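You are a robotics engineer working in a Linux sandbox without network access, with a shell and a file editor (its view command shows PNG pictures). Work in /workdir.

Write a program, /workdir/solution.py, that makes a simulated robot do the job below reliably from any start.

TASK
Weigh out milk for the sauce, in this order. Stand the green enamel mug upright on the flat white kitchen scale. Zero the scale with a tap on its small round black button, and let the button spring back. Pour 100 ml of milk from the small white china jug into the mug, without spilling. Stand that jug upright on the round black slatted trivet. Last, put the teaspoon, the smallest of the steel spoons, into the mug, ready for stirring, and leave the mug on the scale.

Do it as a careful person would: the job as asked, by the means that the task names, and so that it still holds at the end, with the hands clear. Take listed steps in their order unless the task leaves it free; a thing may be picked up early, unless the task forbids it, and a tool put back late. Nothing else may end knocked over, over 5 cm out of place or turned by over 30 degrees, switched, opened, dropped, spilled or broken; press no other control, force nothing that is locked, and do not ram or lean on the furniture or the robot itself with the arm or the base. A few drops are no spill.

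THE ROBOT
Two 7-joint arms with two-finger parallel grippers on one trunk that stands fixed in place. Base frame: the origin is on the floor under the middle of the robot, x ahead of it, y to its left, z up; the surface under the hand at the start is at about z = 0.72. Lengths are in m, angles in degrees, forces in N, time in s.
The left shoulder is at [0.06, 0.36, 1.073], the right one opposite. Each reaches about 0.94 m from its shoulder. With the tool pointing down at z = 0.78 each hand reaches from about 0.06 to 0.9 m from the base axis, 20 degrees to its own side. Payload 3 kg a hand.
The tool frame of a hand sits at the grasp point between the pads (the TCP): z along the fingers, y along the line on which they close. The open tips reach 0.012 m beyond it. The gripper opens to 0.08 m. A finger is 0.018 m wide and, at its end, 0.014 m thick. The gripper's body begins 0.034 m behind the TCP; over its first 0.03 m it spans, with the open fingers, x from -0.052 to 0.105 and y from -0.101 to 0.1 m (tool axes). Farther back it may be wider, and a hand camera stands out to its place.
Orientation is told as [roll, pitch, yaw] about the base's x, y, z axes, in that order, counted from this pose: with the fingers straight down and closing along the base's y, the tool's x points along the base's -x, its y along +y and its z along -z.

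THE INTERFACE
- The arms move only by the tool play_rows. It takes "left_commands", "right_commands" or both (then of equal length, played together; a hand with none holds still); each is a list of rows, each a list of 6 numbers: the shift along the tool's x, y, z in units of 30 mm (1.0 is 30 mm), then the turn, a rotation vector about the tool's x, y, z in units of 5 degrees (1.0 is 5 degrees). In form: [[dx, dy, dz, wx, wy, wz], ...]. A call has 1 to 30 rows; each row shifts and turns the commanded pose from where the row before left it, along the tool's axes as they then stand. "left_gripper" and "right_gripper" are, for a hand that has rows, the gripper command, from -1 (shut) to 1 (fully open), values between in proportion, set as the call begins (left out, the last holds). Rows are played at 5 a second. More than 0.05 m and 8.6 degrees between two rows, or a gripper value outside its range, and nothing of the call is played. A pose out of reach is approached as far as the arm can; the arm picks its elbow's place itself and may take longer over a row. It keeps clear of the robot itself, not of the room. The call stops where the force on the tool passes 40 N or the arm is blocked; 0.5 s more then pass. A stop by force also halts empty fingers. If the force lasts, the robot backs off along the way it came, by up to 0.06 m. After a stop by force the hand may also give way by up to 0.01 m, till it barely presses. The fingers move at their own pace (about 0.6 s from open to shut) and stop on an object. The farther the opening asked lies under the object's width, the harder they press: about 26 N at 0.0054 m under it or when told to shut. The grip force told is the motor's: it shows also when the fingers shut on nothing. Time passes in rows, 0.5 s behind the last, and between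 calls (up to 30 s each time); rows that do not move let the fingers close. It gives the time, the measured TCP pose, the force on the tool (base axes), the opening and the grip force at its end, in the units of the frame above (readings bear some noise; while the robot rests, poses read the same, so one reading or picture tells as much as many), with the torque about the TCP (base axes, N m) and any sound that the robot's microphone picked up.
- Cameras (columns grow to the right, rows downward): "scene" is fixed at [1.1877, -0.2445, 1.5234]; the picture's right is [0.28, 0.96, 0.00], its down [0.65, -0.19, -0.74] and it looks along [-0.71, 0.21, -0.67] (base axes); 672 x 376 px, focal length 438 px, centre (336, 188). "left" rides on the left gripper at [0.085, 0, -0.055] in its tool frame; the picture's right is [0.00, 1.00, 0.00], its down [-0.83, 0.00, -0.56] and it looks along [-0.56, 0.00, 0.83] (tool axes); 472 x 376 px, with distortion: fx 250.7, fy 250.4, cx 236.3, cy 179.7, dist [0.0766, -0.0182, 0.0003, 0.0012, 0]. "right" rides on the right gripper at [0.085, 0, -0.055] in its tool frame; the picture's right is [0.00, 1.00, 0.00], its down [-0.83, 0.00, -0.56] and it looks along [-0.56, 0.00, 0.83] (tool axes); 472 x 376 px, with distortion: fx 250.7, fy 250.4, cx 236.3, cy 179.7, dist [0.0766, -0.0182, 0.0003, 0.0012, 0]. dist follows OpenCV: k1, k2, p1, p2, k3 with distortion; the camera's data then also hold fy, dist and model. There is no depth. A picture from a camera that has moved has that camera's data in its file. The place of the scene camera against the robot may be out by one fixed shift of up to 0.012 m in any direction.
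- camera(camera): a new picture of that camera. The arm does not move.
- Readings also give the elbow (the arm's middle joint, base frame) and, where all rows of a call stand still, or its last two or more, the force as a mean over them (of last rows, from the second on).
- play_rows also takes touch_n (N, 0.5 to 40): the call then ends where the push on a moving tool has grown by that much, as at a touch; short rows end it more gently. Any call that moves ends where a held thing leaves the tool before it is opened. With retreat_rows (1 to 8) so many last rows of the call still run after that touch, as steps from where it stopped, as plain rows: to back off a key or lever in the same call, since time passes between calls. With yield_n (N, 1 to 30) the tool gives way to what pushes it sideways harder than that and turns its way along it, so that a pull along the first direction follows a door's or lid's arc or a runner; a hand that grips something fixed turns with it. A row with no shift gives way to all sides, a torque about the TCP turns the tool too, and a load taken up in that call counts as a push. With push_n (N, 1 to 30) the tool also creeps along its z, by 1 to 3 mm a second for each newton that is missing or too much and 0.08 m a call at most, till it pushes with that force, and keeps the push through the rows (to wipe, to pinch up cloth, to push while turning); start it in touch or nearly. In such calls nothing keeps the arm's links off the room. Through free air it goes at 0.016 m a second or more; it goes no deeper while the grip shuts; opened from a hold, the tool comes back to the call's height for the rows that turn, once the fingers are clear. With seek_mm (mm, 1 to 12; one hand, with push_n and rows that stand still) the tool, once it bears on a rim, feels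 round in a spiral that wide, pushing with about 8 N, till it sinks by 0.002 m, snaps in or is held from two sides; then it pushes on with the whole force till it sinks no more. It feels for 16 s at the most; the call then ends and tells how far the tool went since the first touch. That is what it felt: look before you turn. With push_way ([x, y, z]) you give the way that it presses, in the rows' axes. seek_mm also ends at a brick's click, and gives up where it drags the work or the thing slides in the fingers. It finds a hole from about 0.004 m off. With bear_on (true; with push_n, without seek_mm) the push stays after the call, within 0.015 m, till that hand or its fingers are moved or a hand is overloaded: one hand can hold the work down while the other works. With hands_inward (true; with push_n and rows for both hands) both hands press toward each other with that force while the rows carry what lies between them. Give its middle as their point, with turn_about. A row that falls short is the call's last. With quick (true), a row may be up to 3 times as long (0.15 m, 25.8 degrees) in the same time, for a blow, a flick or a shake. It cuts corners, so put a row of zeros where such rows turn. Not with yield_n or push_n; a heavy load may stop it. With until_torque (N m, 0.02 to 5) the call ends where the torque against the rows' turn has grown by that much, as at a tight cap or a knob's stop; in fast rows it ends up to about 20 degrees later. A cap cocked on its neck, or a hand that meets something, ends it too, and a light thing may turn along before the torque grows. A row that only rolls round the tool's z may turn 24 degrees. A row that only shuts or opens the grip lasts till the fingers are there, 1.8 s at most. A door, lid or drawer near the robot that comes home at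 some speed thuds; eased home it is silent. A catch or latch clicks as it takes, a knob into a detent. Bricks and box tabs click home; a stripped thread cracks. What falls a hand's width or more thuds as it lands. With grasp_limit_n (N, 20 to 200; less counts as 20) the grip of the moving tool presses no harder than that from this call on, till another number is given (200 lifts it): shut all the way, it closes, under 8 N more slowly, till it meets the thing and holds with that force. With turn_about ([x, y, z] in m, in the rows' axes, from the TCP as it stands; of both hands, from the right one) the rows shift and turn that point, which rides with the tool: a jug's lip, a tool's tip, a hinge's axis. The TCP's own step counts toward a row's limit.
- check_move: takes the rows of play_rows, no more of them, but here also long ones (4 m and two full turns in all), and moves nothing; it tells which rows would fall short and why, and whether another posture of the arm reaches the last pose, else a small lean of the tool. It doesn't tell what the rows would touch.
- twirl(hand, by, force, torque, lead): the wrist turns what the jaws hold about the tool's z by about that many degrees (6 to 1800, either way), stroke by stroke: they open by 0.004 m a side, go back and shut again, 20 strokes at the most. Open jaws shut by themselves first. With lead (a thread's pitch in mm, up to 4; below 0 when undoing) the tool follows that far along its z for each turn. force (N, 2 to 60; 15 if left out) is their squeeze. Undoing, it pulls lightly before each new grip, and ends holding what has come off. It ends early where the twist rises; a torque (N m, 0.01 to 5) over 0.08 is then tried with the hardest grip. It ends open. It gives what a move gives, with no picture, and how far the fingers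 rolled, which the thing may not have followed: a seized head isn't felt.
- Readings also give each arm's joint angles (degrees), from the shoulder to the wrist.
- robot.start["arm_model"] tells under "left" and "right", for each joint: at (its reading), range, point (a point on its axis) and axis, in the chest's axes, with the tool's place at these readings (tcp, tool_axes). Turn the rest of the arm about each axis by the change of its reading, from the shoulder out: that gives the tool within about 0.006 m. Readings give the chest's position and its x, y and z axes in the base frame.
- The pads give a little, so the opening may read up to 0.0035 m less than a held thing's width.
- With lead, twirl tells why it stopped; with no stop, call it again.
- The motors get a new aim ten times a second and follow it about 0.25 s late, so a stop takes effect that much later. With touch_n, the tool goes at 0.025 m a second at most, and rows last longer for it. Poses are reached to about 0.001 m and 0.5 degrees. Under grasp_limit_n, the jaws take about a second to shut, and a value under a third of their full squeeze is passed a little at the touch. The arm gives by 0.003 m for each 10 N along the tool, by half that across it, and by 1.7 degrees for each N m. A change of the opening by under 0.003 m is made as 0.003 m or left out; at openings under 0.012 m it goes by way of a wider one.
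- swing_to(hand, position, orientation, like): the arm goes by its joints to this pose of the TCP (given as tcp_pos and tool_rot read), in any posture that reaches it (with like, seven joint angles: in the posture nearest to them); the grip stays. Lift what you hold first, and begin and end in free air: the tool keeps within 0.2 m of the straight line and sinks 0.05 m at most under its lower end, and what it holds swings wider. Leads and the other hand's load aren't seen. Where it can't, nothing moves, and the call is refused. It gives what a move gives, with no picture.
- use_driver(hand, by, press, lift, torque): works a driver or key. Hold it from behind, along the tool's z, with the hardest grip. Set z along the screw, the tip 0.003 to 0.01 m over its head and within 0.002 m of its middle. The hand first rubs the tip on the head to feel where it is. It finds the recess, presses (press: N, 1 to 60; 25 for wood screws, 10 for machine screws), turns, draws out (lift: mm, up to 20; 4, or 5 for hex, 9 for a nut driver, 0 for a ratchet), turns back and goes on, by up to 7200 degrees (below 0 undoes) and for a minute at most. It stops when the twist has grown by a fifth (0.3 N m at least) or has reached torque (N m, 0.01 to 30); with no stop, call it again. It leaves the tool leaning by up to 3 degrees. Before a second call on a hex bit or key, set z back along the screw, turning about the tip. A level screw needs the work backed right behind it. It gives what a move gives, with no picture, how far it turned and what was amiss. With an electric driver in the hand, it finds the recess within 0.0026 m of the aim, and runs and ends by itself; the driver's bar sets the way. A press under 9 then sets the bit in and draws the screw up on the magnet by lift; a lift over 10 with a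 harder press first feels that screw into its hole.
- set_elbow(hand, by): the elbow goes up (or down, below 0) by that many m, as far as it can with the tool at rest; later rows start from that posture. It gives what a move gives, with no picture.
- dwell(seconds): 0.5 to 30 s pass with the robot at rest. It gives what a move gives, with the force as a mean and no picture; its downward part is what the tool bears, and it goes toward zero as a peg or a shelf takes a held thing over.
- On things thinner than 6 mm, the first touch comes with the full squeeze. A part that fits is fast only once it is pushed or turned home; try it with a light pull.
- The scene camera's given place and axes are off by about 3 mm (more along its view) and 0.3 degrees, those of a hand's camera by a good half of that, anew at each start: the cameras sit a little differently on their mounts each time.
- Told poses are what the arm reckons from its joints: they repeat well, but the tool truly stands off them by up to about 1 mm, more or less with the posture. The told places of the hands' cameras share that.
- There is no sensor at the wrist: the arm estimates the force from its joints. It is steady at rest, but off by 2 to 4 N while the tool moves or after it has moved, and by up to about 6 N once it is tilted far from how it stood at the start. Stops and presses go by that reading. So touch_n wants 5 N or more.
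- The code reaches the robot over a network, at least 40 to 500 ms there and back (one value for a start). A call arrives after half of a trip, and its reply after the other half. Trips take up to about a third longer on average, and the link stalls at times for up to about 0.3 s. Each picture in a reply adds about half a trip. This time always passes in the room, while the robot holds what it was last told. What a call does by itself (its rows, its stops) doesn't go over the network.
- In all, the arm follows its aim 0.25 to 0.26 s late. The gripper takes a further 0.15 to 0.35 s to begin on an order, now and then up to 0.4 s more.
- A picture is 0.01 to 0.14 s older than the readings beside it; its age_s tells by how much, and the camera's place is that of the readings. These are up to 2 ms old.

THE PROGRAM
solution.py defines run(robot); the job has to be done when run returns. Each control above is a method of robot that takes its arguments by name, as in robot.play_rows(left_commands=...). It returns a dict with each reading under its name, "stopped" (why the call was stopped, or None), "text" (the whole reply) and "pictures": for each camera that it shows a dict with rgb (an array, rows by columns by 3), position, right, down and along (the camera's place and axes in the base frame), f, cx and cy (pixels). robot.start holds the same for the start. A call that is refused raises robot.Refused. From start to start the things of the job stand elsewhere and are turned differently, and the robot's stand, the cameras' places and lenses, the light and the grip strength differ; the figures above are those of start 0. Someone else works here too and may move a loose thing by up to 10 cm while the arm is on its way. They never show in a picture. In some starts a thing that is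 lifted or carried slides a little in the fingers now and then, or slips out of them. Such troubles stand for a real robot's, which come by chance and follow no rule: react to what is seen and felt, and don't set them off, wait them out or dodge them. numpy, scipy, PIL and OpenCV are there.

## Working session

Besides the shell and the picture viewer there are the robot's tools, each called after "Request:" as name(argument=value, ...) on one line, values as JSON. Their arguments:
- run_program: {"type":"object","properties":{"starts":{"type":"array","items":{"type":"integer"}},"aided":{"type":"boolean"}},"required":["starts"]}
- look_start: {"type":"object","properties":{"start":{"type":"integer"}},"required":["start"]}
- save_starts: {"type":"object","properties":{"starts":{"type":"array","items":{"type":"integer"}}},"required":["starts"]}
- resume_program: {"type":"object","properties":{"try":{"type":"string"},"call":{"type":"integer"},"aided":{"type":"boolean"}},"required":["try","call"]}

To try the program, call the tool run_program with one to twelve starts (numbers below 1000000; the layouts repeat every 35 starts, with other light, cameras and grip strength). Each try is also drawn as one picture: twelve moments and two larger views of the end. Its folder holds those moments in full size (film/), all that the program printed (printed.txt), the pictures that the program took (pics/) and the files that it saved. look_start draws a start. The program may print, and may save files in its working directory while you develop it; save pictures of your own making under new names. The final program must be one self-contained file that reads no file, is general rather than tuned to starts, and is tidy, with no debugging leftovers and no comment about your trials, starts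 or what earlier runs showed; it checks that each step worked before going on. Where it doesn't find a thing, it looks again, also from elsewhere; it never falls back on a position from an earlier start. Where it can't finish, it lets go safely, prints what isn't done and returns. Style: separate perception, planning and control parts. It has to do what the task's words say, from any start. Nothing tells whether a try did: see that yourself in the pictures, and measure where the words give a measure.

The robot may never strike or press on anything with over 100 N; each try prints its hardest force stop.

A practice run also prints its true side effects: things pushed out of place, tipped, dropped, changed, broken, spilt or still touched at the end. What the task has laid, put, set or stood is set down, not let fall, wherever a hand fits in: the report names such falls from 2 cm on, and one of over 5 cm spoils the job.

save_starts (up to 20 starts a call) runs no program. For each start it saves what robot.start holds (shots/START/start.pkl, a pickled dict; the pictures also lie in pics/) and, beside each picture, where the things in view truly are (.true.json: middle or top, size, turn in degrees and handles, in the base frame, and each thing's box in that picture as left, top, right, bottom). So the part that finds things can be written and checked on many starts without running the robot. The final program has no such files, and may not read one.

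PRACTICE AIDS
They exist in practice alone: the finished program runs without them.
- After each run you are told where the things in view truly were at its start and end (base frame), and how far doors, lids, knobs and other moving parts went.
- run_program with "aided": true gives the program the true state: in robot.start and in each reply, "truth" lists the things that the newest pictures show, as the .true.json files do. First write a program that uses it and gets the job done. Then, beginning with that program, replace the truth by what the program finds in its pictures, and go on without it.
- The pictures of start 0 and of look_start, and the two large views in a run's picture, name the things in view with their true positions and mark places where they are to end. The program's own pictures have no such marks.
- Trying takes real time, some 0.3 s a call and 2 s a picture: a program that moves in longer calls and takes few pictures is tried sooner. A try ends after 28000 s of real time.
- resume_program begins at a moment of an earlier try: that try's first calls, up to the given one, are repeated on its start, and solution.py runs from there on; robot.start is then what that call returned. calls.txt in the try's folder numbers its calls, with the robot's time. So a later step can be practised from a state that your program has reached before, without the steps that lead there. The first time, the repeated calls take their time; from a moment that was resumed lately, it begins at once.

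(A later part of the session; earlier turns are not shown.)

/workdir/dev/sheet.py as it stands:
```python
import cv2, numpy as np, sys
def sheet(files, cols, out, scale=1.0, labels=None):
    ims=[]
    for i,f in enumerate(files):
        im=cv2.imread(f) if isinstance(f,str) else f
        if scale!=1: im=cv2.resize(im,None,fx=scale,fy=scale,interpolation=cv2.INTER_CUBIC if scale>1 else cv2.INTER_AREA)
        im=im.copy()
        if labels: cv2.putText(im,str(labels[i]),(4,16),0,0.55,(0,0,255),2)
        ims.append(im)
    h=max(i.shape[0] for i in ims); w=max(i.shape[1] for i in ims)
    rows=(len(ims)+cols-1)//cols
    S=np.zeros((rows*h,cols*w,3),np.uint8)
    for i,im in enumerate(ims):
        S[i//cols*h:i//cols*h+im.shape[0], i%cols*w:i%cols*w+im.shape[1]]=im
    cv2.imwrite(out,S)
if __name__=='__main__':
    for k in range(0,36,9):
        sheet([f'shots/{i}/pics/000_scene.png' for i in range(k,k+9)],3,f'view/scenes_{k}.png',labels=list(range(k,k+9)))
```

```bash
cd /workdir; cat src/c_plan.py
```

```text
# ======================================================================================
# Planning
# ======================================================================================

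TRAVEL_HEIGHT = 1.0  # free moves of an empty hand begin and end this high
CLUTTER_TOP = TABLE + 0.105  # the arm's links stay above this
# Spheres (x, y, z, radius) that enclose a hand and its wrist.
HAND_SPHERES = np.array(
    [(0, y, z, 0.036) for y in (-0.085, -0.043, 0, 0.043, 0.085) for z in (0.055, 0.092)]
    + [(0.035, 0, 0.062, 0.032), (-0.087, 0, 0.06, 0.028), (-0.05, 0, 0.08, 0.016),
       (0, 0.048, 0.008, 0.024), (0, -0.048, 0.008, 0.024), (0, 0, 0.14, 0.06), (0, 0, 0.215, 0.056)])
LINK_RADII = np.array([0.06, 0.055, 0.055, 0.08, 0.065, 0.065, 0.08, 0.07])
ARM_RADII = np.r_[HAND_SPHERES[:, 3], LINK_RADII]

Option = namedtuple("Option", "cost path choice")  # a path of hand poses and what it stands for
Plan = namedtuple("Plan", "cost side path joints choice")
Grip = namedtuple("Grip", "cost hand opening")  # the hand's pose in the thing's frame
Goal = namedtuple("Goal", "cost poses choice")  # the thing's poses from its arrival on


class Arm:
    """Kinematics of one arm, for many postures (rows of joint angles in radians) at once."""

    def __init__(self, model, chest, chest_axes):
        self.rest = np.radians(model["at"])
        self.low, self.high = np.radians(model["range"]).T
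        self.points = np.array(model["point"]) @ chest_axes + chest
        self.spins = np.array(model["axis"]) @ chest_axes
        self.spins /= np.linalg.norm(self.spins, axis=1, keepdims=True)
        self.tcp = np.array(model["tcp"]) @ chest_axes + chest
        self.hand_axes = (np.array(model["tool_axes"]) @ chest_axes).T @ TOOL_AXES
        self.cross = np.array([np.cross(np.eye(3), spin) for spin in self.spins])
        self.shoulder = self.points[1]
        self.outward = np.sign(self.shoulder[1])

    def frames(self, joints):
        """TCP, hand axes, and each joint's point and axis."""
        turn, shift = np.tile(np.eye(3), (len(joints), 1, 1)), np.zeros((len(joints), 3))
        points, spins = np.empty((2, len(joints), 7, 3))
        for i, cross in enumerate(self.cross):
            points[:, i], spins[:, i] = turn @ self.points[i] + shift, turn @ self.spins[i]
            angle = (joints[:, i] - self.rest[i])[:, None, None]
            turn = turn @ (np.eye(3) + np.sin(angle) * cross + (1 - np.cos(angle)) * (cross @ cross))
            shift = points[:, i] - turn @ self.points[i]
        return turn @ self.tcp + shift, turn @ self.hand_axes, points, spins

    def solve(self, joints, poses, rounds, damping):
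        """Move each posture toward its pose by the least joint motion; also give the error left."""
        target = axes(poses)
        for _ in range(rounds):
            tcp, hand, points, spins = self.frames(joints)
            twist = Rotation.from_matrix(target @ hand.transpose(0, 2, 1)).as_rotvec()
            error = np.hstack([poses[:, :3] - tcp, 0.3 * twist])
            jacobian = np.concatenate([np.cross(spins, tcp[:, None] - points), 0.3 * spins], 2)
            gram = jacobian.transpose(0, 2, 1) @ jacobian + damping ** 2 * np.eye(6)
            step = (jacobian @ np.linalg.solve(gram, error[..., None]))[..., 0]
            step *= 0.4 / np.maximum(np.abs(step).max(1, keepdims=True), 0.4)
            joints = np.clip(joints + step, self.low, self.high)
        return joints, np.abs(error).max(1)

    def postures(self, poses):
        """Distinct postures that reach the poses, and the index of the pose that each reaches."""
        seeds = np.radians([(-swivel * 0.8, 20, swivel, 110, forearm, 40, wrist) for swivel, forearm, wrist
                            in product((0, -35, 35, -75, 75), (0, -110, 110), (-140, -45, 50))])
        owner = np.repeat(np.arange(len(poses)), len(seeds))
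        joints = np.tile(seeds, (len(poses), 1))
        joints[:, 0] += self.spins[0, 2] * np.radians(bearing((poses[owner, :3] - self.shoulder).T))
        joints, error = self.solve(joints, poses[owner], 20, 0.02)
        joints, owner = joints[error < 1e-3], owner[error < 1e-3]
        keep = np.unique(np.c_[owner, np.round(joints[:, ::2] / 0.5)], axis=0, return_index=True)[1]
        return joints[keep], owner[keep]

    def spheres(self, joints):
        """Centres of the spheres that enclose hand and arm, in the order of ARM_RADII."""
        tcp, hand, points, spins = self.frames(joints)
        elbow, wrist, across = points[:, 3], points[:, 4], 0.07 * spins[:, 5]
        links = [wrist, wrist + across, wrist - across]
        links += [wrist + share * (elbow - wrist) for share in (0.25, 0.5, 0.75, 1)]
        links.append((elbow + self.shoulder) / 2)
        return np.hstack([tcp[:, None] + HAND_SPHERES[:, :3] @ hand.transpose(0, 2, 1), np.stack(links, 1)])

    def stretch(self, poses):
        """Least distance from the shoulder to the wrist with the hand at these poses."""
        up = axes(poses)[..., 2]
        gap = self.shoulder - poses[..., :3] - 0.207 * up
        along = (gap * up).sum(-1)
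        return np.hypot(along, np.linalg.norm(gap - along[..., None] * up, axis=-1) - 0.088)

    def strain(self, joints, others):
        """Cost of postures: joint limits, a straight elbow, and nearness to room and other arm."""
        def excess(value, free, span):
            return np.maximum(0, (value - free) / span) ** 2

        centres = self.spheres(joints)
        links, elbow = centres[:, -len(LINK_RADII):], centres[:, -2]
        slack = np.degrees(np.minimum(joints - self.low, self.high - joints).min(1))
        gap = (np.linalg.norm(centres[:, 4::2, None] - others, axis=3)
               - ARM_RADII[4::2, None] - ARM_RADII).min((1, 2))
        side = elbow[:, 1] * self.outward
        return (excess(-slack, -18, 5) + excess(-np.degrees(joints[:, 3]), -55, 8)
                + excess(-(links[..., 2] - LINK_RADII).min(1), -CLUTTER_TOP - 0.02, 0.007)
                + excess(-gap, -0.04, 0.012) + excess(side, 0.52, 0.035)
                + excess(-side - np.maximum(elbow[:, 0], 0), -0.26, 0.03)
                + 0.3 * excess(np.abs(side - abs(self.shoulder[1])), 0, 0.2)
                + excess(-elbow[:, 2], -self.shoulder[2] - 0.06, 0.04))


def leg_steps(paths, step=0.05, turn=12.0):
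    change = np.abs(np.diff(paths, axis=-2))
    steps = np.maximum(np.linalg.norm(change[..., :3], axis=-1) / step, change[..., 3:].max(-1) / turn)
    return np.maximum(1, np.ceil(steps.reshape(-1, steps.shape[-1]).max(0))).astype(int)


class Planner:
    """Chooses grips, paths and postures for the two arms."""

    MAX_STRETCH = 0.7155
    MAX_STRAIN = 9.0

    def __init__(self, start):
        chest, chest_axes = np.array(start["chest position"]), np.array(start["chest axes"])
        self.arms = {side: Arm(start["arm_model"][side], chest, chest_axes) for side in SIDES}
        self.parks = {side: self.rank(side, [Option(0, np.array([self.park_pose(side)] * 2), None)],
                                      np.full((len(ARM_RADII), 3), 9.0))[0] for side in SIDES}

    def park_pose(self, side):
        outward = self.arms[side].outward
        return make_pose((0.36, 0.45 * outward, 1.13), roll=-20 * outward, pitch=14)

    def parked_other(self, side):
        other = other_side(side)
        return self.arms[other].spheres(self.parks[other].joints[:1])[0]

    def rank(self, side, options, others=None, joints=None, limit=40):
        """The options that the arm can follow, best first, each with its postures on the way.

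        With joints the paths go on from that posture; otherwise the first posture is chosen too.
        """
        arm = self.arms[side]
        others = self.parked_other(side) if others is None else others
        if not options:
            return []
        paths = np.array([option.path for option in options])
        stretch = arm.stretch(paths).max(1)
        costs = np.array([option.cost for option in options])
        order = np.argsort(costs + 150 * np.maximum(0, stretch - 0.70))
        order = order[stretch[order] < self.MAX_STRETCH]
        for first in range(0, min(len(order), 4 * limit), limit):
            batch = order[first:first + limit]
            if joints is None:
                start, owner = arm.postures(paths[batch, 0])
            else:
                start, owner = np.tile(joints, (len(batch), 1)), np.arange(len(batch))
            owner, strain, tracks = self._follow(arm, start, batch[owner], paths, others, joints is None)
            plans = {}
            for i in np.argsort(costs[owner] + strain):
                option = options[owner[i]]
                plans.setdefault(owner[i], Plan(option.cost + strain[i], side, option.path, tracks[i], option.choice))
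            if plans:
                return list(plans.values())
        return []

    def _follow(self, arm, joints, owner, paths, others, free_start):
        """Track the paths as the robot does and keep the postures that get through."""
        if not len(owner):
            return owner, np.zeros(0), None
        worst = arm.strain(joints, others)
        allowed = np.full(len(owner), self.MAX_STRAIN) if free_start else np.maximum(self.MAX_STRAIN, worst + 2)
        tracks = joints[:, None]
        for leg, steps in enumerate(leg_steps(paths[np.unique(owner)])):
            for share in np.arange(1, steps + 1) / steps:
                poses = paths[owner, leg] * (1 - share) + paths[owner, leg + 1] * share
                joints, error = arm.solve(joints, poses, 3, 0.005)
                worst = np.maximum(worst, arm.strain(joints, others))
                keep = (error < 0.002) & (worst < allowed)
                joints, owner, worst, allowed, tracks = (a[keep] for a in (joints, owner, worst, allowed, tracks))
                if not len(owner):
                    return owner, worst, None
            tracks = np.hstack([tracks, joints[:, None]])
        return owner, worst, tracks

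    def reaches(self, side, position):
        return self.arms[side].stretch(make_pose(position)) < 0.70

    def haul(self, side, kind, thing, grips, goals, relief):
        """Plans for taking a thing from where it lies to one of the goals."""
        options = []
        for grip in grips:
            grasp = compose(thing, grip.hand)
            approach = [at_height(grasp, TRAVEL_HEIGHT), grasp]
            for goal in goals(grip):
                for cost, path in carry_paths(kind, thing, grip.hand, goal, relief):
                    options.append(Option(grip.cost + cost, unwrapped(approach + path), (grip, goal)))
        return self.rank(side, options)

    def deliver(self, side, kind, hand, hold, joints, goals, relief):
        """Plans for taking a thing that is in the hand to one of the goals."""
        thing = compose(hand, invert(hold))
        options = [Option(cost, unwrapped([hand] + path), goal)
                   for goal in goals for cost, path in carry_paths(kind, thing, hold, goal, relief)]
        return self.rank(side, options, joints=joints)

    def look(self, side, target, others=None, distance=0.26, turns=(0, -40, 40, -80, 80)):
        """Plans for a view of the target from above."""
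        toward = bearing(target - self.arms[side].shoulder)
        options = []
        for turn, slant in product(turns, (10, 22, 34, 46)):
            pose = view_pose(target, toward + turn, slant, distance)
            pose = at_height(pose, max(pose[2], CLUTTER_TOP + 0.06))
            options.append(Option(abs(turn) / 80 + slant / 30, np.array([high_above(pose), pose]), None))
        return self.rank(side, options, others)

    def watch(self, pour, scale, mug):
        """Plans for the other hand to see the display, unhidden, all through a pour."""
        side, pourer = other_side(pour.side), self.arms[pour.side]
        tracks = pourer.spheres(pour.joints[-len(POUR_TILTS) - 1:])
        blockers = np.vstack([tracks.reshape(-1, 3), to_world(mug, [(0, 0, 0.02), (0, 0, 0.06), (0.055, 0, 0.045)])])
        radii = np.r_[np.tile(ARM_RADII, len(tracks)), 0.047, 0.049, 0.027]
        display = to_world(scale, SCALE_DISPLAY)
        corners = to_world(scale, SCALE_DISPLAY + np.array(list(product((-1, 1), (-1, 1), (0,)))) * [*DISPLAY_HALF, 0])
        options = []
        for around, slant, distance in product(range(0, 360, 15), (20, 30, 40, 50, 58), (0.17, 0.21, 0.25, 0.30)):
            back = heading(around) * np.sin(np.radians(slant)) + UP * np.cos(np.radians(slant))
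            rays = (display + distance * back - corners)[:, None]
            offsets = blockers - corners[:, None]
            nearest = np.clip((offsets * rays).sum(2) / (rays ** 2).sum(2), 0, 1)[..., None] * rays
            view_gap = (np.linalg.norm(offsets - nearest, axis=2) - radii).min()
            if view_gap < 0.004:
                continue
            for spin, aside in product(range(0, 360, 45), (0, 20)):
                pose = view_pose(display, around + 180, slant, distance, spin, aside)
                centres = to_world(pose, HAND_SPHERES[:, :3])
                gap = (np.linalg.norm(centres[:, None] - blockers, axis=2) - radii - HAND_SPHERES[:, 3:]).min()
                if gap > 0.03 and (centres[:, 2] - HAND_SPHERES[:, 3]).min() > CLUTTER_TOP and tilt_of(pose) < 72:
                    away = pose + np.r_[0.07 * heading(bearing(pose[:3] - mug[:3])) + 0.07 * UP, 0, 0, 0]
                    cost = (12 * distance / np.cos(np.radians(slant)) + 40 * max(0, 0.06 - gap)
                            + 60 * max(0, 0.015 - view_gap) + tilt_of(pose) / 60)
                    options.append(Option(cost, np.array([high_above(away), away, pose]), None))
        arm = self.arms[side]
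        return [plan for plan in self.rank(side, options, tracks[0])
                if (np.linalg.norm(arm.spheres(plan.joints[-1:])[0][:, None] - blockers, axis=2)
                    - radii - ARM_RADII[:, None]).min() > 0.02]

    def tap(self, side, scale, relief):
        """Plans for pressing the scale's button with the shut fingertips."""
        button = to_world(scale, SCALE_BUTTON)
        toward = bearing(button - self.arms[side].shoulder)
        options = []
        for yaw, pitch, roll in product(range(-180, 180, 10), (-14, 0, 14, 28), (-18, -11, 0, 11, 18)):
            pose = make_pose((0, 0, 0), roll, pitch, yaw)
            tip = np.array([0.006 * np.sign(pitch), -0.008 * np.sign(roll), -FINGER_REACH])
            pose[:3] = button - axes(pose) @ tip
            gap = relief.gap(to_world(raised(pose, -0.003), HAND_BODY))
            cost = (abs(wrap(yaw - toward)) / 120 + abs(pitch) / 20 + abs(roll) / 20
                    + 150 * max(0, 0.012 - gap) + 400 * max(0, -gap))
            options.append(Option(cost, np.array([high_above(pose), pose]), None))
        return self.rank(side, options)


def other_side(side):
    return SIDES[1 - SIDES.index(side)]


def high_above(pose):
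    return at_height(pose, max(pose[2], TRAVEL_HEIGHT))


def view_pose(target, yaw, slant, distance, spin=0, aside=0):
    """Hand pose whose camera sees the target along a line slanted from the vertical toward yaw.

    The camera is spun about that line, and tipped so that the target shows aside of the fingers.
    """
    line = axes(make_pose((0, 0, 0), pitch=-slant, yaw=yaw))
    hand = line @ axes(make_pose((0, 0, 0), pitch=CAMERA_SLANT - aside, yaw=spin))
    return pose_from(target + distance * line[:, 2] - hand @ CAMERA_PLACE, hand)


def carry_paths(kind, thing, hold, goal, relief):
    """Hand paths that lift a thing over what is in the way to a goal, turning it either way round."""
    arrival = goal.poses[0]
    level = make_pose(thing[:3], yaw=thing[5])
    height = relief.highest(thing, arrival, 0.085) + (0.05 if kind == "spoon" else 0.02)
    over = make_pose((*arrival[:2], max(height, arrival[2])), yaw=arrival[5])
    lifted = at_height(level, max(height, thing[2] + 0.015))
    shortest = wrap(arrival[5] - thing[5])
    ending = [compose(pose, hold) for pose in goal.poses]
    for turn in (shortest, shortest - 360 * np.sign(shortest)):
        if abs(turn) < 335:
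            way = [make_pose(lifted[:3] + share * (over[:3] - lifted[:3]), yaw=thing[5] + share * turn)
                   for share in (0, 0.5, 1)]
            yield goal.cost + abs(turn) / 150, [compose(pose, hold) for pose in way] + ending


def crowding(relief, hand, opening, fingers=True):
    """Cost of a hand pose for coming near the things around it."""
    points = np.vstack([HAND_BODY, finger_points(opening)]) if fingers else HAND_BODY
    gap = relief.gap(to_world(hand, points))
    return 100 * max(0, 0.008 - gap) + 400 * max(0, -gap)


def mug_grips(mug, relief):
    """Pinches of the mug's wall from above, away from the handle."""
    grips = []
    for around, quarter, pitch in product(range(60, 301, 30), (-90, 90), (0, -20, 20)):
        hand = make_pose((MUG_WALL - 0.001) * heading(around) + (MUG_HEIGHT - 0.016) * UP, 0, pitch, around + quarter)
        cost = abs(pitch) / 15 + (quarter < 0) * 0.01 + crowding(relief, compose(mug, hand), 0.04)
        grips.append(Grip(cost, hand, 0.04))
    return grips


def jug_grips():
    """The neck from above, with the camera over the handle; the jug hangs under this grip."""
    return [Grip(0, make_pose((0, 0, 0.0865)), FULL_OPENING)]


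def spoon_grips(spoon, relief, places, skews=(0,)):
    """Pinches of the spoon's handle at the given places, with the fingertips just off the table."""
    grips = []
    for x, lean, facing, roll, skew in product(places, (10, 20, 0), (0, 180), (0, -8, 8), skews):
        hand = make_pose((x, 0, 0), roll, -lean * np.cos(np.radians(facing)), facing + skew)
        tips = to_world(hand, finger_points(0.008))
        hand[0] -= FINGER_REACH * np.sin(np.radians(lean))
        hand[2] = 0.0008 - tips[:, 2].min()
        cost = abs(lean - 10) / 25 + abs(roll) / 5 + abs(skew) / 15 + 40 * abs(x - places[0])
        grips.append(Grip(cost + crowding(relief, compose(spoon, hand), 0.03, False), hand, 0.03))
    return sorted(grips, key=lambda grip: grip.cost)


def standing_goals(position, yaws, cost=lambda yaw: 0):
    return [Goal(cost(yaw), [make_pose(position + 0.02 * UP, yaw=yaw), make_pose(position, yaw=yaw)], None)
            for yaw in yaws]


def mug_goals(scale):
    """On the pan, with the handle away from the button and from the side where the jug will be."""
    return standing_goals(to_world(scale, SCALE_PAN - [0.008, 0, 0]), scale[5] + np.array([105, 120, 135]),
                          lambda yaw: abs(yaw - scale[5] - 120) / 60)


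POUR_TILTS = (22, 30, 38, 46, 56, 66, 76)


def pour_pose(mug, yaw, tilt, hold):
    """The jug's pose with its lip over the mug, as low as jug and hand can go without touching."""
    pose = make_pose((0, 0, 0), pitch=tilt, yaw=yaw)
    lip = mug[:3] - np.interp(tilt, (22, 40), (0.002, 0.017)) * heading(yaw)
    pose[:3] = lip - axes(pose) @ JUG_LIP
    points = to_world(pose, np.vstack([SOLIDS["jug"], to_world(hold, np.vstack([HAND_BODY, finger_points(0.06)]))]))
    outside = np.maximum(0, flat_distance(points.T, mug) - MUG_RIM - 0.005)
    return raised(pose, (mug[2] + MUG_HEIGHT + 0.011 - 2 * outside - points[:, 2]).max())


def pour_goals(mug, hold, shoulder):
    """Pours in the direction of the shoulder, which keeps the wrist within reach."""
    home = bearing(shoulder - mug[:3])
    goals = []
    for aside in range(-60, 61, 12):
        yaw = home + aside
        if abs(wrap(yaw + 180 - mug[5])) > 45:
            inward = np.clip(flat_distance(mug, shoulder) - 0.77, 0, 0.1) * heading(home)
            ready = make_pose(mug[:3] + inward + (MUG_HEIGHT + 0.022) * UP, yaw=yaw)
            goals.append(Goal((aside / 40) ** 2, [ready] + [pour_pose(mug, yaw, t, hold) for t in POUR_TILTS], yaw))
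    return goals


def spoon_goals(mug, hold):
    """Bowl down at the mug's bottom, handle slanting up over the opposite side of the rim."""
    goals = []
    hand = to_world(hold, np.vstack([HAND_BODY, finger_points(0.024)]))
    for slope in (56, 62, 68, 74):
        pose = make_pose((0, 0, 0), pitch=slope)
        points = to_world(pose, SOLIDS["spoon"])
        sunk = points[points[:, 2] < points[:, 2].min() + MUG_HEIGHT]
        room = np.sqrt((MUG_WALL - 0.007) ** 2 - sunk[:, 1] ** 2)
        pose[:3] = (room - sunk[:, 0]).min(), 0, MUG_FLOOR + 0.002 - points[:, 2].min()
        around = to_world(pose, hand)
        gap = np.hypot(np.hypot(around[:, 0], around[:, 1]) - MUG_WALL, np.maximum(0, around[:, 2] - MUG_HEIGHT)).min()
        if gap > 0.009:
            inside = (slope - 56) / 12 + 100 * max(0, 0.015 - gap)
            for yaw in range(0, 360, 20):
                rest = compose(make_pose(mug[:3], yaw=yaw), pose)
                above = rest + np.r_[-0.022 * heading(yaw) + (MUG_HEIGHT + 0.012) * UP, 0, 0, 0]
                goals.append(Goal(inside, [above, rest], None))
    return goals
```

```bash
cd /workdir; for f in dev/lib.py dev/truthlib.py dev/data.py dev/t_plan.py dev/t_search.py dev/t_rel.py dev/s1.py dev/t_show.py dev/tr.py; do echo "#### $f"; cat $f; done; ls runs; ls runs/007_start0
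```

```text
#### dev/lib.py
"""Load the program's parts into one namespace, plus helpers that use the truth."""
import glob, sys, numpy as np
sys.path.insert(0,'/workdir/dev')
def load(parts='abcd'):
    ns={'__name__':'prog'}
    for f in sorted(glob.glob('/workdir/src/*.py')):
        if f.split('/')[-1][0] in parts: exec(compile(open(f).read(),f,'exec'),ns)
    exec(compile(open('/workdir/dev/truthlib.py').read(),'truthlib','exec'),ns)
    return ns
#### dev/truthlib.py

TRUE_NAMES = {"mug": "enamel mug", "jug": "milk jug", "spoon": "teaspoon", "scale": "kitchen scale", "trivet": "trivet"}


CLUSTER = {"kitchen scale": (-0.018, 0, 0.17, 0.22, -90, 0.738), "ladle": (0.017, 0.255, 0.309, 0.082, 180, 0.807),
           "groundnut bowl": (-0.068, -0.195, 0.15, 0.148, 180, 0.788), "mortar": (0.082, -0.22, 0.13, 0.127, 180, 0.81),
           "serving spoon": (0.017, 0.155, 0.268, 0.057, 180, 0.742), "salt dish": (0.042, -0.365, 0.09, 0.088, 180, 0.766),
           "pestle": (0.132, -0.015, 0.15, 0.04, 90, 0.759), "utensil crock": (0.257, 0.125, 0.11, 0.11, 0, 0.88),
           "bowl of boiled managu": (0.0, -0.55, 0.2, 0.2, 0, 0.8)}


def completed(T):
    T = dict(T)
    pan = T["kitchen scale pan"]["top"]
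    for name, (dx, dy, a, b, yaw, top) in CLUSTER.items():
        T.setdefault(name, {"centre": [pan[0] + dx, pan[1] + dy, 0], "size": [a, b], "yaw": yaw, "foot_top_z": [TABLE, top]})
    return T


def true_pose(T, kind):
    t = T.get(TRUE_NAMES[kind])
    if t is None:
        return None
    yaw = t["yaw"]
    if kind == "trivet":
        c = t.get("centre", t.get("top"))
        return make_pose((c[0], c[1], TABLE))
    c, foot = np.array(t["centre"], float), t["foot_top_z"][0]
    if kind == "mug":
        c = c - 0.016 * heading(yaw)
    if kind == "jug":
        c, yaw = c - 0.0175 * heading(yaw), yaw + 180
    if kind == "scale":
        yaw += 90
    return make_pose((c[0], c[1], foot), yaw=wrap(yaw))


def true_relief(T):
    relief = Relief()
    P = relief.places
    for name, t in T.items():
        if "foot_top_z" not in t or name in ("enamel mug", "milk jug", "teaspoon") or t["foot_top_z"][0] > 0.76:
            continue
        local = (P - [*t["centre"][:2], 0]) @ axes(make_pose((0, 0, 0), yaw=t["yaw"]))
        a, b = t["size"][0] / 2, t["size"][1] / 2
        top = t["foot_top_z"][1]
        if abs(a - b) < 0.006:
            inside = np.hypot(local[..., 0], local[..., 1]) < a
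        else:
            inside = (np.abs(local[..., 0]) < a) & (np.abs(local[..., 1]) < b)
        if name == "ladle":
            inside &= (local[..., 0] > a - 0.08) | (np.abs(local[..., 1]) < 0.012)
        relief.heights[inside] = np.maximum(relief.heights[inside], top)
    pan = T["kitchen scale"]["centre"]
    relief.clear[:] = (relief.heights <= TABLE) & (P[..., 0] > pan[0] - 0.42) & (P[..., 1] < pan[1] + 0.52)
    return relief


def view_of(pic, state, side):
    return View(pic, np.r_[state[side + "_tcp_pos"], state[side + "_tool_rot"]], state[side + "_gripper_width"])


def load_view(f):
    import pickle
    d = pickle.load(open(f, "rb"))
    return view_of(d["pic"], d["state"], "left" if "left" in f.split("/")[-1] else "right"), d


def drawn(view, things, zoom=2):
    im = cv2.resize(view.rgb[:, :, ::-1].astype(np.uint8), None, fx=zoom, fy=zoom, interpolation=cv2.INTER_CUBIC)
    for c in cv2.findContours((view.tones[..., 3] < 0.5).astype(np.uint8), cv2.RETR_LIST, cv2.CHAIN_APPROX_NONE)[0]:
        cv2.polylines(im, [c * zoom], True, (0, 255, 255))
    for kind, pose in things:
        if pose is None:
            continue
        for pieces, *_ in OUTLINES[kind]:
            P, N = view.outline(to_world(pose, pieces), 2 * view.pixel_size(pose))
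            for p in view.project(P):
                cv2.circle(im, tuple(int(round(x * 16)) for x in (p + 0.5) * zoom - 0.5), 10, (0, 0, 255), -1, shift=4)
    return im
#### dev/data.py
import glob,pickle
from tr import truth,start
def starts_data(rng=range(40)):
    for s in rng:
        st=start(s)
        for c in ('left','right'): yield s,'start_'+c,st['pictures'][c],st
SURV=(0,2,3,5,6,14,17,20,22,27)
def survey_data(rng=SURV):
    for s in rng:
        for t in ('park','inner'):
            for c in ('left','right'):
                d=pickle.load(open(f'/workdir/runs/007_start{s}/{t}_{c}.pkl','rb')); yield s,f'{t}_{c}',d['pic'],d['state']
#### dev/t_plan.py
import sys,time; from lib import load
globals().update(load('abc'))
from tr import truth,start
np.set_printoptions(precision=3,suppress=True,linewidth=200)
def best(ps): return min(ps,key=lambda p:p.cost) if ps else None
def desc(p): return 'NONE' if p is None else f'{p.side[0]}{p.cost:.1f}'
for s in map(int,sys.argv[1:]):
    T=completed(truth(s)); st=start(s); t0=time.time()
    P=Planner(st); base=true_relief(T)
    th={k:true_pose(T,k) for k in TRUE_NAMES}
    def rel(*ex): return base.with_things({k:v for k,v in th.items() if k not in ex})
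    out=[s,th['scale'][:2]]
    r=rel('mug'); grips=mug_grips(th['mug'],r)
    ps=[best(P.haul(sd,'mug',th['mug'],grips,lambda g:mug_goals(th['scale']),r)) for sd in SIDES]
    out+=['mug']+[desc(p) for p in ps]; p=best([p for p in ps if p])
    th['mug']=(p.choice[1] if p else mug_goals(th['scale'])[1]).poses[-1]
    r=rel(); ps=[best(P.tap(sd,th['scale'],r)) for sd in SIDES]; out+=['tap']+[desc(p) for p in ps]
    p=best([p for p in ps if p]); out+=[p.path[-1][3:]]
    r=rel('jug'); out+=['pour']
    for sd in SIDES:
        pl=P.haul(sd,'jug',th['jug'],jug_grips(),lambda g:pour_goals(th['mug'],g.hand,P.arms[sd].shoulder),r)
        out.append(desc(best(pl)))
        for p in pl[:3]:
            w=best(P.watch(p,th['scale'],th['mug']))
            out.append('w'+desc(w))
            if w:
                i=-len(POUR_TILTS)-1
                d=best(P.deliver(sd,'jug',p.path[i],p.choice[0].hand,p.joints[i],standing_goals(th['trivet'][:3]+TRIVET_HEIGHT*UP,range(0,360,20)),r))
                out.append('t'+desc(d)); break
    th['jug']=raised(th['trivet'],TRIVET_HEIGHT)
    r=rel('spoon'); grips=spoon_grips(th['spoon'],r,(-0.046,))
    ps=[best(P.haul(sd,'spoon',th['spoon'],grips[:8],lambda g:spoon_goals(th['mug'],g.hand),r)) for sd in SIDES]
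    out+=['spoon']+[desc(p) for p in ps]+[round(grips[0].cost,1)]
    print(*out,f'{time.time()-t0:.0f}s',flush=True)
#### dev/t_search.py
import sys,time
from lib import load
ns=load('abc'); globals().update(ns)
from data import *
np.set_printoptions(precision=4,suppress=True,linewidth=220)
mode=sys.argv[1]
for s in map(int,sys.argv[2:]):
    T=completed(truth(s)); V={}
    for _,tag,pic,st in list(starts_data([s]))+(list(survey_data([s])) if s in SURV else []): V[tag]=view_of(pic,st,tag.split('_')[1])
    views=[v for t,v in V.items() if t[0] in mode]
    out=[]
    for kind in TRUE_NAMES:
        t0=time.time(); p=true_pose(T,kind); r=search(kind,views); dt=time.time()-t0
        if r.pose is None: out.append(f'{kind} NONE'); continue
        e=flat_distance(r.pose,p)*1000; a=0 if kind=='trivet' else wrap(r.pose[5]-p[5])
        bad=e>8 or abs(a)>12
        out.append(f'{kind} {r.score:.2f} {e:4.1f} {a:4.0f}'+(f' BAD(true {fit(kind,views,p).score:.2f})' if bad else '')+f' {dt:.0f}s')
    print(s,' | '.join(out),flush=True)
#### dev/t_rel.py
import sys,time
from lib import load
ns=load('abc'); globals().update(ns)
from data import *
from sheet import sheet
ims=[]
def hm(r):
    im=cv2.applyColorMap(np.clip((r.heights-TABLE)*2300,0,255).astype(np.uint8),cv2.COLORMAP_TURBO); im[r.clear&(r.heights<=TABLE)]=(200,200,200)
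    return cv2.resize(im[::-1,::-1],None,fx=2,fy=2,interpolation=0)
for s in map(int,sys.argv[1:]):
    T=completed(truth(s))
    V=[view_of(pic,st,tag.split('_')[1]) for _,tag,pic,st in list(starts_data([s]))+list(survey_data([s]))]
    th={k:true_pose(T,k) for k in TRUE_NAMES}
    t0=time.time(); r=Relief.carved(V,th); print(time.time()-t0)
    ims+=[hm(r),hm(true_relief(T)),cv2.addWeighted(V[2].rgb[...,::-1].astype(np.uint8),0.5,np.dstack([(V[2].verdicts(th)*127+127).astype(np.uint8)]*3),0.5,0)]
sheet(ims,3,'/workdir/view/a.png')
#### dev/s1.py

import pickle
def run(robot):
    rig=Rig(robot); P=Planner(robot.start)
    def snap(side,tag):
        r=rig._call('camera',camera=side)
        pickle.dump({'pic':r['pictures'][side],'truth':r.get('truth'),'state':{a:b for a,b in rig.readings.items() if a not in('pictures','arm_model','truth')}},open(f'{tag}_{side}.pkl','wb'))
    for side in SIDES:
        p=P.parks[side]; print(side,rig.swing(side,p.path[0],p.joints[0]),rig.time(),np.degrees(p.joints[0]).round(),np.degrees(rig.joints(side)).round())
    for side in SIDES: snap(side,'park')
    for side in SIDES:
        o=P.arms[side].outward
        print(rig.move(side,make_pose((0.45,0.14*o,1.06),roll=6*o,pitch=22)),rig.time(),rig.pose(side)-rig.aims[side]); snap(side,'inner')
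        if abs(robot.start['left_tcp_pos'][0]-0.431)<1e-4:
            rig.move(side,make_pose((0.40,0.3*o,1.05),pitch=-60,yaw=-25*o)); snap(side,'lamp')
        print(rig.move(side,P.parks[side].path[0]),rig.time(),rig.pose(side)-rig.aims[side])
#### dev/t_show.py
import sys,time
from lib import load
ns=load('abc'); globals().update(ns)
from data import *
from sheet import sheet
np.set_printoptions(precision=3,suppress=True,linewidth=220)
ims=[]
for a in sys.argv[1:]:
    s,mode,kind=a.split(','); s=int(s)
    V={tag:view_of(pic,st,tag.split('_')[1]) for _,tag,pic,st in list(starts_data([s]))+(list(survey_data([s])) if s in SURV else []) if tag[0] in mode}
    r=search(kind,list(V.values())); print(a,r)
    ims+=[drawn(v,[(kind,r.pose)],1) for v in V.values()]
sheet(ims,4,'/workdir/view/a.png')
#### dev/tr.py
import json, pickle, numpy as np
def truth(s):
    T={}
    for c in ('scene','left','right'):
        for t in json.load(open(f'/workdir/shots/{s}/pics/000_{c}.true.json'))['things']:
            T.setdefault(t['name'],t)
    return T
def start(s): return pickle.load(open(f'/workdir/shots/{s}/start.pkl','rb'))
if __name__=='__main__':
    names=set()
    for s in range(40): names|=set(truth(s))
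    for n in sorted(names):
        print(n)
        for s in range(40):
            t=truth(s).get(n)
            if t: print(' ',s,t.get('centre',t.get('top')),t.get('size'),t.get('yaw'),t.get('foot_top_z'),t.get('handles'))
            else: print(' ',s,None)
003_start0
004_start9
005_start9
006_start13
007_start0
007_start14
007_start17
007_start2
007_start20
007_start22
007_start27
007_start3
007_start5
007_start6
calls.txt
film
film.png
inner_left.pkl
inner_right.pkl
lamp_left.pkl
lamp_right.pkl
park_left.pkl
park_right.pkl
pics
printed.txt
solution.py
```

View /workdir/start0/pics/000_right.png

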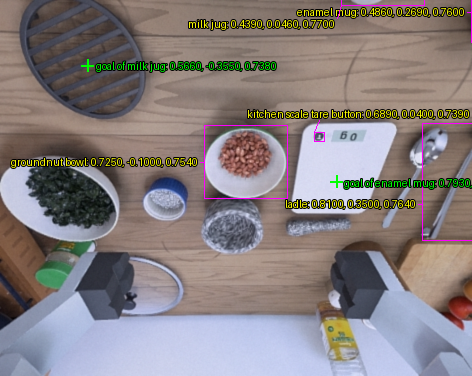

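```bash
cd /workdir; ls start0/pics view; cat dev/e3.py; cat dev/e4.py; cat dev/base.py
```

```text
start0/pics:
000_left.json
000_left.png
000_right.json
000_right.png
000_scene.json
000_scene.png

view:
a.png
b.png
scenes_0.png
scenes_18.png
scenes_27.png
scenes_9.png
def jugpose(spout,az,tilt,lean,gz):
    J=Rz(az)@Ry(tilt); o=spout-J@np.array([0.04,0,0.1])
    return o+J@np.array([0,0,gz]), J@ori(0,lean)
mug=np.array([0.7325,0.0325,0.738]); L=15; gz=0.085; disp=np.array([0.639,0.045,0.738])
def pp(t,paz):
    lip=mug+Z*(0.08+np.interp(t,[0,25,40,50,75],[0.09,0.05,0.028,0.022,0.014]))-dirv(paz)*np.interp(t,[0,25,40,75],[0.06,0.035,0.02,0.016])
    return jugpose(lip,paz,t,L,gz)
def run(robot):
    b=Bot(robot); print([k for k in robot.start])
    b.last.update(robot.dwell(seconds=0.5))
    b.ch={h:Chain(AM[h],np.array([0,0,1.073])) for h in('left','right')}
    paz=165
    b.move('left',[0.5,0.3,1.0]); b.swing('left',*obs(b,b.ch,paz)); b.snap('left','w')
    mid=(pp(30,paz)[0]-0.12*dirv(30)+Z*0.02,ori(paz,L))
    mid2=(mid[0],pp(30,paz)[1])
    b.move('right',*mid,step=0.015,turn=5); b.show('right','mid')
    b.move('right',*mid2,step=0.015,turn=2); b.show('right','mid2');  r=b.snap('right','j3'); print(tr(r,'milk jug'))
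    b.move('right',*pp(30,paz),step=0.01); b.show('right','pp0'); r=b.snap('right','j4'); print(tr(r,'milk jug'))
    t0=30
    for t in [35,40,44,48,52,56,60,63,66,69,72,75,78]:
        b.play('right',[pp(x,paz) for x in np.arange(t0+1,t+0.1,1)]); t0=t
        r=b.snap('left',f'p{t}a');b.call('dwell',seconds=1.0)
        r=b.snap('left',f'p{t}b');b.call('dwell',seconds=2.0)
        r=b.snap('left',f'p{t}c'); m=tr(r,'milk jug'); print(t,b.last['t'],m and (m['tilt'],m['centre']),b.last['right_tool_rot'],b.last['right_gripper_width'],b.last['right_force'],b.last['right_moment'])
        if t in(44,60,72): b.snap('right',f'p{t}'); b.snap('scene',f'p{t}')
    b.play('right',[pp(x,paz) for x in np.arange(t0-4,29,-4)]); b.snap('left','q0'); r=b.snap('right','q0'); print(tr(r,'milk jug'))
    b.dump()

def obs(b,ch,paz):
    q=np.radians([[16.4, -1.1, 5.3, 153.6, -21.6, 14.6, 42.1]])
    mid=(pp(30,paz)[0]-0.12*dirv(30)+Z*0.02,ori(paz,L)); mid2=(mid[0],pp(30,paz)[1])
    ps=chainp(b,[(np.array([0.48,-0.18,0.905]),ori(0,15)),(np.array([0.55,-0.1,0.905]),ori(paz/2,15)),mid,mid2,pp(30,paz),pp(55,paz),pp(78,paz)])
    Q,err=ch['right'].follow(q,ps); C,r=spheres(ch['right'],Q[0,-9::2]); r=np.tile(r,len(C)); C=C.reshape(-1,3)
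    C=np.r_[C,[mug+Z*0.025,mug+Z*0.055]]; r=np.r_[r,0.05,0.05]
    return observer(ch['left'],disp,C,r)
def jugframe(m):
    c=np.array(m['centre']); h=np.array(m['handles'][0])-c; az=m['yaw']+180
    hx=h@dirv(az); t=np.degrees(np.arctan2(h[2],-hx)-np.arctan2(0.014,0.053))
    t=m['tilt']*(1 if t>0 else -1)
    J=Rz(az)@Ry(t); return c-J@np.array([-0.0175,0,0.05]),J,az,t
def run(robot):
    b=setup(robot); h='right'
    b.move('left',[0.45,0.3,1.05])
    def look(tag):
        r=b.snap(h,tag); o,J,az,t=jugframe(tr(r,'milk jug')); p,R=b.pose(h); G=R.T@J
        z=J.T@R[:,2]
        print('   ',tag,'tilt',t,'tcp in jug',(J.T@(p-o)*1000).round(1),'lean',np.degrees(np.arctan2(z[0],-z[2])).round(1),'w',b.last[h+'_gripper_width'])
        return o,J,az,t
    o,J,az,t=jugframe(tr(robot.start,'milk jug'))
    enter(b,h,[(o+Z*0.2,ori(az,0)),(o+Z*0.085,ori(az,20)),(o+Z*0.12,ori(az,-40))])
    for i,(L,gx,gz) in enumerate([(0,0,0.085),(0,0,0.080),(0,0,0.090),(0,0,0.075),(-10,0,0.083),(25,0,0.083),(10,-0.062,0.078)]):
        print('trial',L,gx,gz)
        g=lambda z:(o+Rz(az)@np.array([gx,0,gz+z]),ori(az,L))
        b.move(h,*g(0.05),grip=1.0); o,J,az,t=look(f't{i}pre'); b.move(h,*g(0.05))
        b.move(h,*g(0),step=0.015); b.grip(h,-1,6); 
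        b.move(h,*g(0.012),step=0.006); _,_,_,t=look(f't{i}lift')
        if abs(t)<6:
            b.move(h,*g(0.03),step=0.01)
            for a in (15,32):
                b.move(h,g(0.03)[0],ori(az,L-a),turn=2); b.call('dwell',seconds=1); look(f't{i}_{a}')
            b.move(h,*g(0.03),turn=4)
        o2,J2,az2,t=look(f't{i}back'); p,R=b.pose(h); D=Rz(az2)@J2.T
        b.move(h,o+Z*0.006+D@(p-o2),D@R,step=0.01,turn=3)
        b.move(h,o-Z*0.002+D@(p-o2),D@R,step=0.002,touch_n=7); b.grip(h,1.0); b.move(h,b.pose(h)[0]+Z*0.05,step=0.02)
import numpy as np, cv2, pickle, time
from scipy.spatial.transform import Rotation as Rot
R0=np.diag([-1.,1,-1])
CAM_P=np.array([0.085,0,-0.055])
CAM_R=np.array([[0,1,0],[-0.8266,0,-0.5628],[-0.5628,0,0.8266]]).T
def rpy2R(r): return Rot.from_euler('xyz',r,degrees=True).as_matrix()@R0
def R2rpy(R): return Rot.from_matrix(R@R0).as_euler('xyz',degrees=True)
def Rz(a): return Rot.from_euler('z',a,degrees=True).as_matrix()
def Ry(a): return Rot.from_euler('y',a,degrees=True).as_matrix()
def Rx(a): return Rot.from_euler('x',a,degrees=True).as_matrix()
def ori(yaw,lean=0): return Rz(yaw)@Ry(-lean)@R0   # lean>0: wrist toward camera side
def dirv(a): return np.array([np.cos(np.radians(a)),np.sin(np.radians(a)),0])
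class Bot:
    def __init__(s,robot):
        s.r=robot; s.last=dict(robot.start); s.log=[]; s.n=0
    def pose(s,h): return np.array(s.last[h+'_tcp_pos'],float), rpy2R(s.last[h+'_tool_rot'])
    def call(s,name,**k):
        r=getattr(s.r,name)(**k)
        s.last.update({a:b for a,b in r.items()})
        s.log.append((name,k,{a:b for a,b in r.items() if a not in('pictures',)}))
        return r
    def rows(s,h,poses,start=None):
        p,R=start or s.pose(h); out=[]
        for q,Q in poses:
            out.append(list(R.T@(q-p)/0.03)+list(Rot.from_matrix(R.T@Q).as_rotvec(degrees=True)/5)); p,R=q,Q
        return [[float(x) for x in r] for r in out]
    def line(s,a,b,step=0.04,turn=8):
        (p,R),(q,Q)=a,b
        w=Rot.from_matrix(R.T@Q).as_rotvec()
        n=max(1,int(np.ceil(max(np.linalg.norm(q-p)/step,np.degrees(np.linalg.norm(w))/turn))))
        return [(p+(q-p)*i/n,R@Rot.from_rotvec(w*i/n).as_matrix()) for i in range(1,n+1)]
    def play(s,h,poses,grip=None,**k):
        rows=s.rows(h,poses)
        for i in range(0,len(rows),30):
            kw={h+'_commands':rows[i:i+30]}
            if grip is not None: kw[h+'_gripper']=grip
            r=s.call('play_rows',**kw,**k)
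            if r['stopped']: print('STOPPED',r['stopped']); break
        return r
    def move(s,h,p,R=None,step=0.04,turn=8,**k):
        a=s.pose(h); R=a[1] if R is None else R
        r=s.play(h,s.line(a,(np.array(p,float),R),step,turn),**k)
        q,Q=s.pose(h)
        e=np.linalg.norm(q-p); w=np.degrees(Rot.from_matrix(Q.T@R).magnitude())
        if e>0.002 or w>1: print('  off',h,np.round(q-p,4),round(w,1))
        return r
    def grip(s,h,g,n=5,**k): return s.call('play_rows',**{h+'_commands':[[0]*6]*n,h+'_gripper':g},**k)
    def swing(s,h,p,R,like=None):
        k={} if like is None else {'like':[float(x) for x in like]}
        return s.call('swing_to',hand=h,position=[float(x) for x in p],orientation=[float(x) for x in R2rpy(R)],**k)
    def snap(s,c,tag):
        r=s.r.camera(camera=c); p=r['pictures'][c]
        s.n+=1
        pickle.dump({'pic':p,'truth':r.get('truth'),'state':{a:b for a,b in s.last.items() if a not in('pictures','arm_model','truth')}},open(f'{tag}_{c}.pkl','wb'))
        return r
    def show(s,h,tag=''):
        l=s.last; print(tag,'t',l['t'],l[h+'_tcp_pos'],l[h+'_tool_rot'],'F',l[h+'_force'],'M',l[h+'_moment'],'w',l[h+'_gripper_width'],l[h+'_grasp_force'],'q',l[h+'_joint angles'])
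    def dump(s): pickle.dump(s.log,open('log.pkl','wb'))
def view(target,yaw,lean,dist,off=0):
    R=ori(yaw,lean); C=R@CAM_R
    d=C@np.array([0,np.sin(np.radians(-off)),np.cos(np.radians(off))])
    return np.array(target)-d*dist-R@CAM_P,R
```

```bash
cd /workdir/dev; export OMP_NUM_THREADS=1; (python t_search.py spi 0 2 3 5 6 > /tmp/a.txt &  python t_search.py spi 14 17 20 22 27 > /tmp/b.txt; wait); cat /tmp/a.txt /tmp/b.txt
```

```text
0 mug 0.57  1.4   -0 4s | jug 0.76  1.2    1 3s | spoon 0.75  1.2    1 3s | scale 0.80  1.5   -0 3s | trivet 0.76  2.6    0 1s
2 mug 0.43  2.6   -2 4s | jug 0.80  0.2   -1 3s | spoon 0.73  2.3    0 3s | scale 0.78  2.3   -0 4s | trivet 0.68  2.4    0 1s
3 mug 0.56  3.1    1 4s | jug 0.69  1.7    1 3s | spoon 0.60  2.4    0 3s | scale 0.68  5.2   -1 2s | trivet 0.82  2.4    0 1s
5 mug 0.53  1.8   -1 4s | jug 0.70  2.1   -1 3s | spoon 0.74  2.2    0 3s | scale 0.83  1.6   -0 4s | trivet 0.70  3.7    0 1s
6 mug 0.55  1.4   -1 4s | jug 0.76  1.8    0 3s | spoon 0.81  0.6    0 3s | scale 0.85  1.4   -0 3s | trivet 0.57  1.5    0 1s
14 mug 0.61  1.6    1 5s | jug 0.75  0.3   -1 3s | spoon 0.81  2.3    0 3s | scale 0.75  1.4    0 4s | trivet 0.74  1.9    0 1s
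17 mug 0.41  3.3   -0 4s | jug 0.78  1.9    0 2s | spoon 0.73  4.6   -1 3s | scale 0.80  4.1   -0 3s | trivet 0.73  1.9    0 1s
20 mug 0.56  0.4   -1 5s | jug 0.52  1.5    2 3s | spoon 0.72  2.2    1 3s | scale 0.79  1.4   -0 3s | trivet 0.73  1.6    0 1s
22 mug 0.64  3.4   -0 4s | jug 0.81  2.3    0 2s | spoon 0.79  3.8    0 3s | scale 0.84  4.0   -0 3s | trivet 0.73  2.0    0 1s
27 mug 0.47  1.5    2 6s | jug 0.75  1.0   -1 3s | spoon 0.73  0.7    2 3s | scale 0.80  3.6   -0 3s | trivet 0.86  1.9    0 1s
```

View /workdir/view/scenes_0.png

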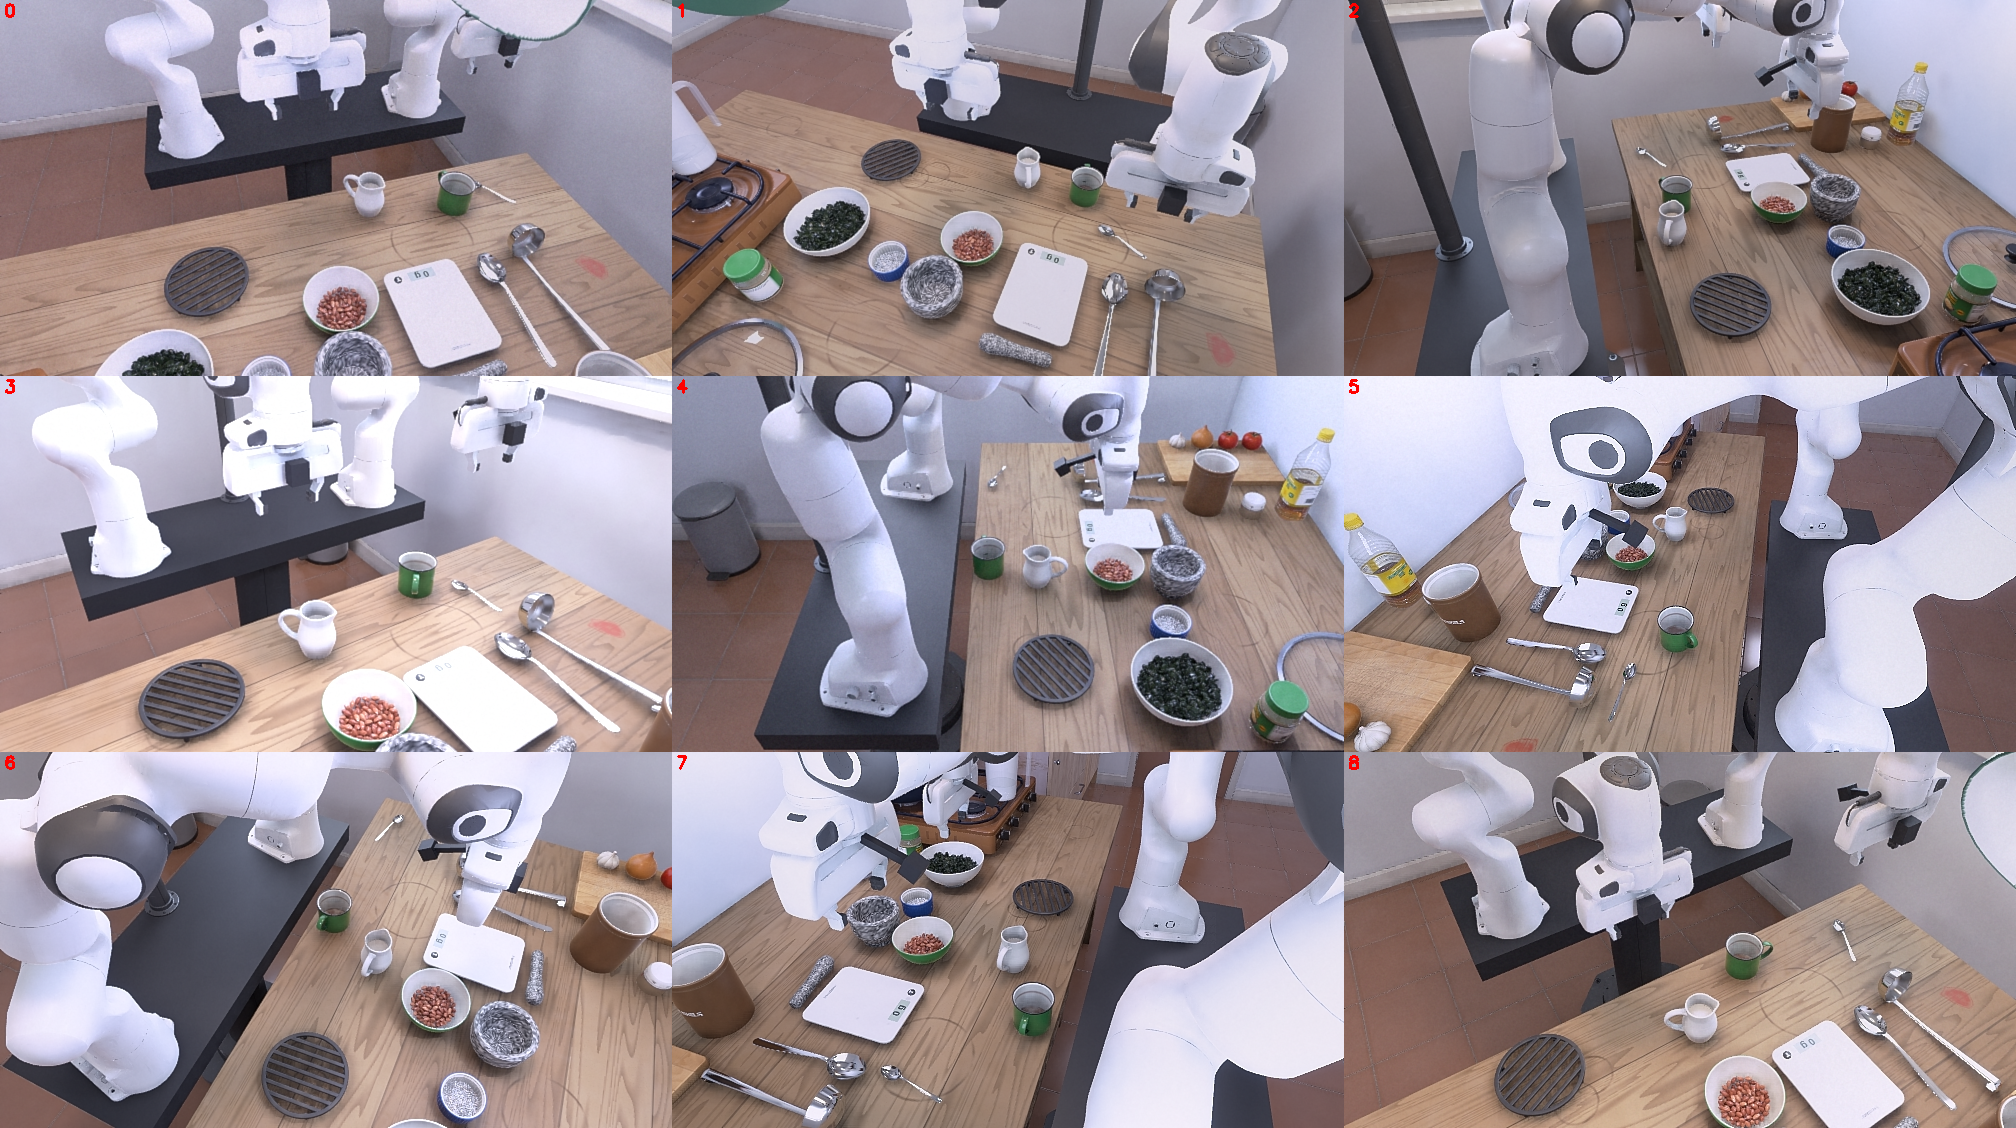

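```bash
cd /workdir/dev; export OMP_NUM_THREADS=1; python t_rel.py 0 5 20
```

```text
0.38066983222961426
0.36142420768737793
0.38165760040283203
```

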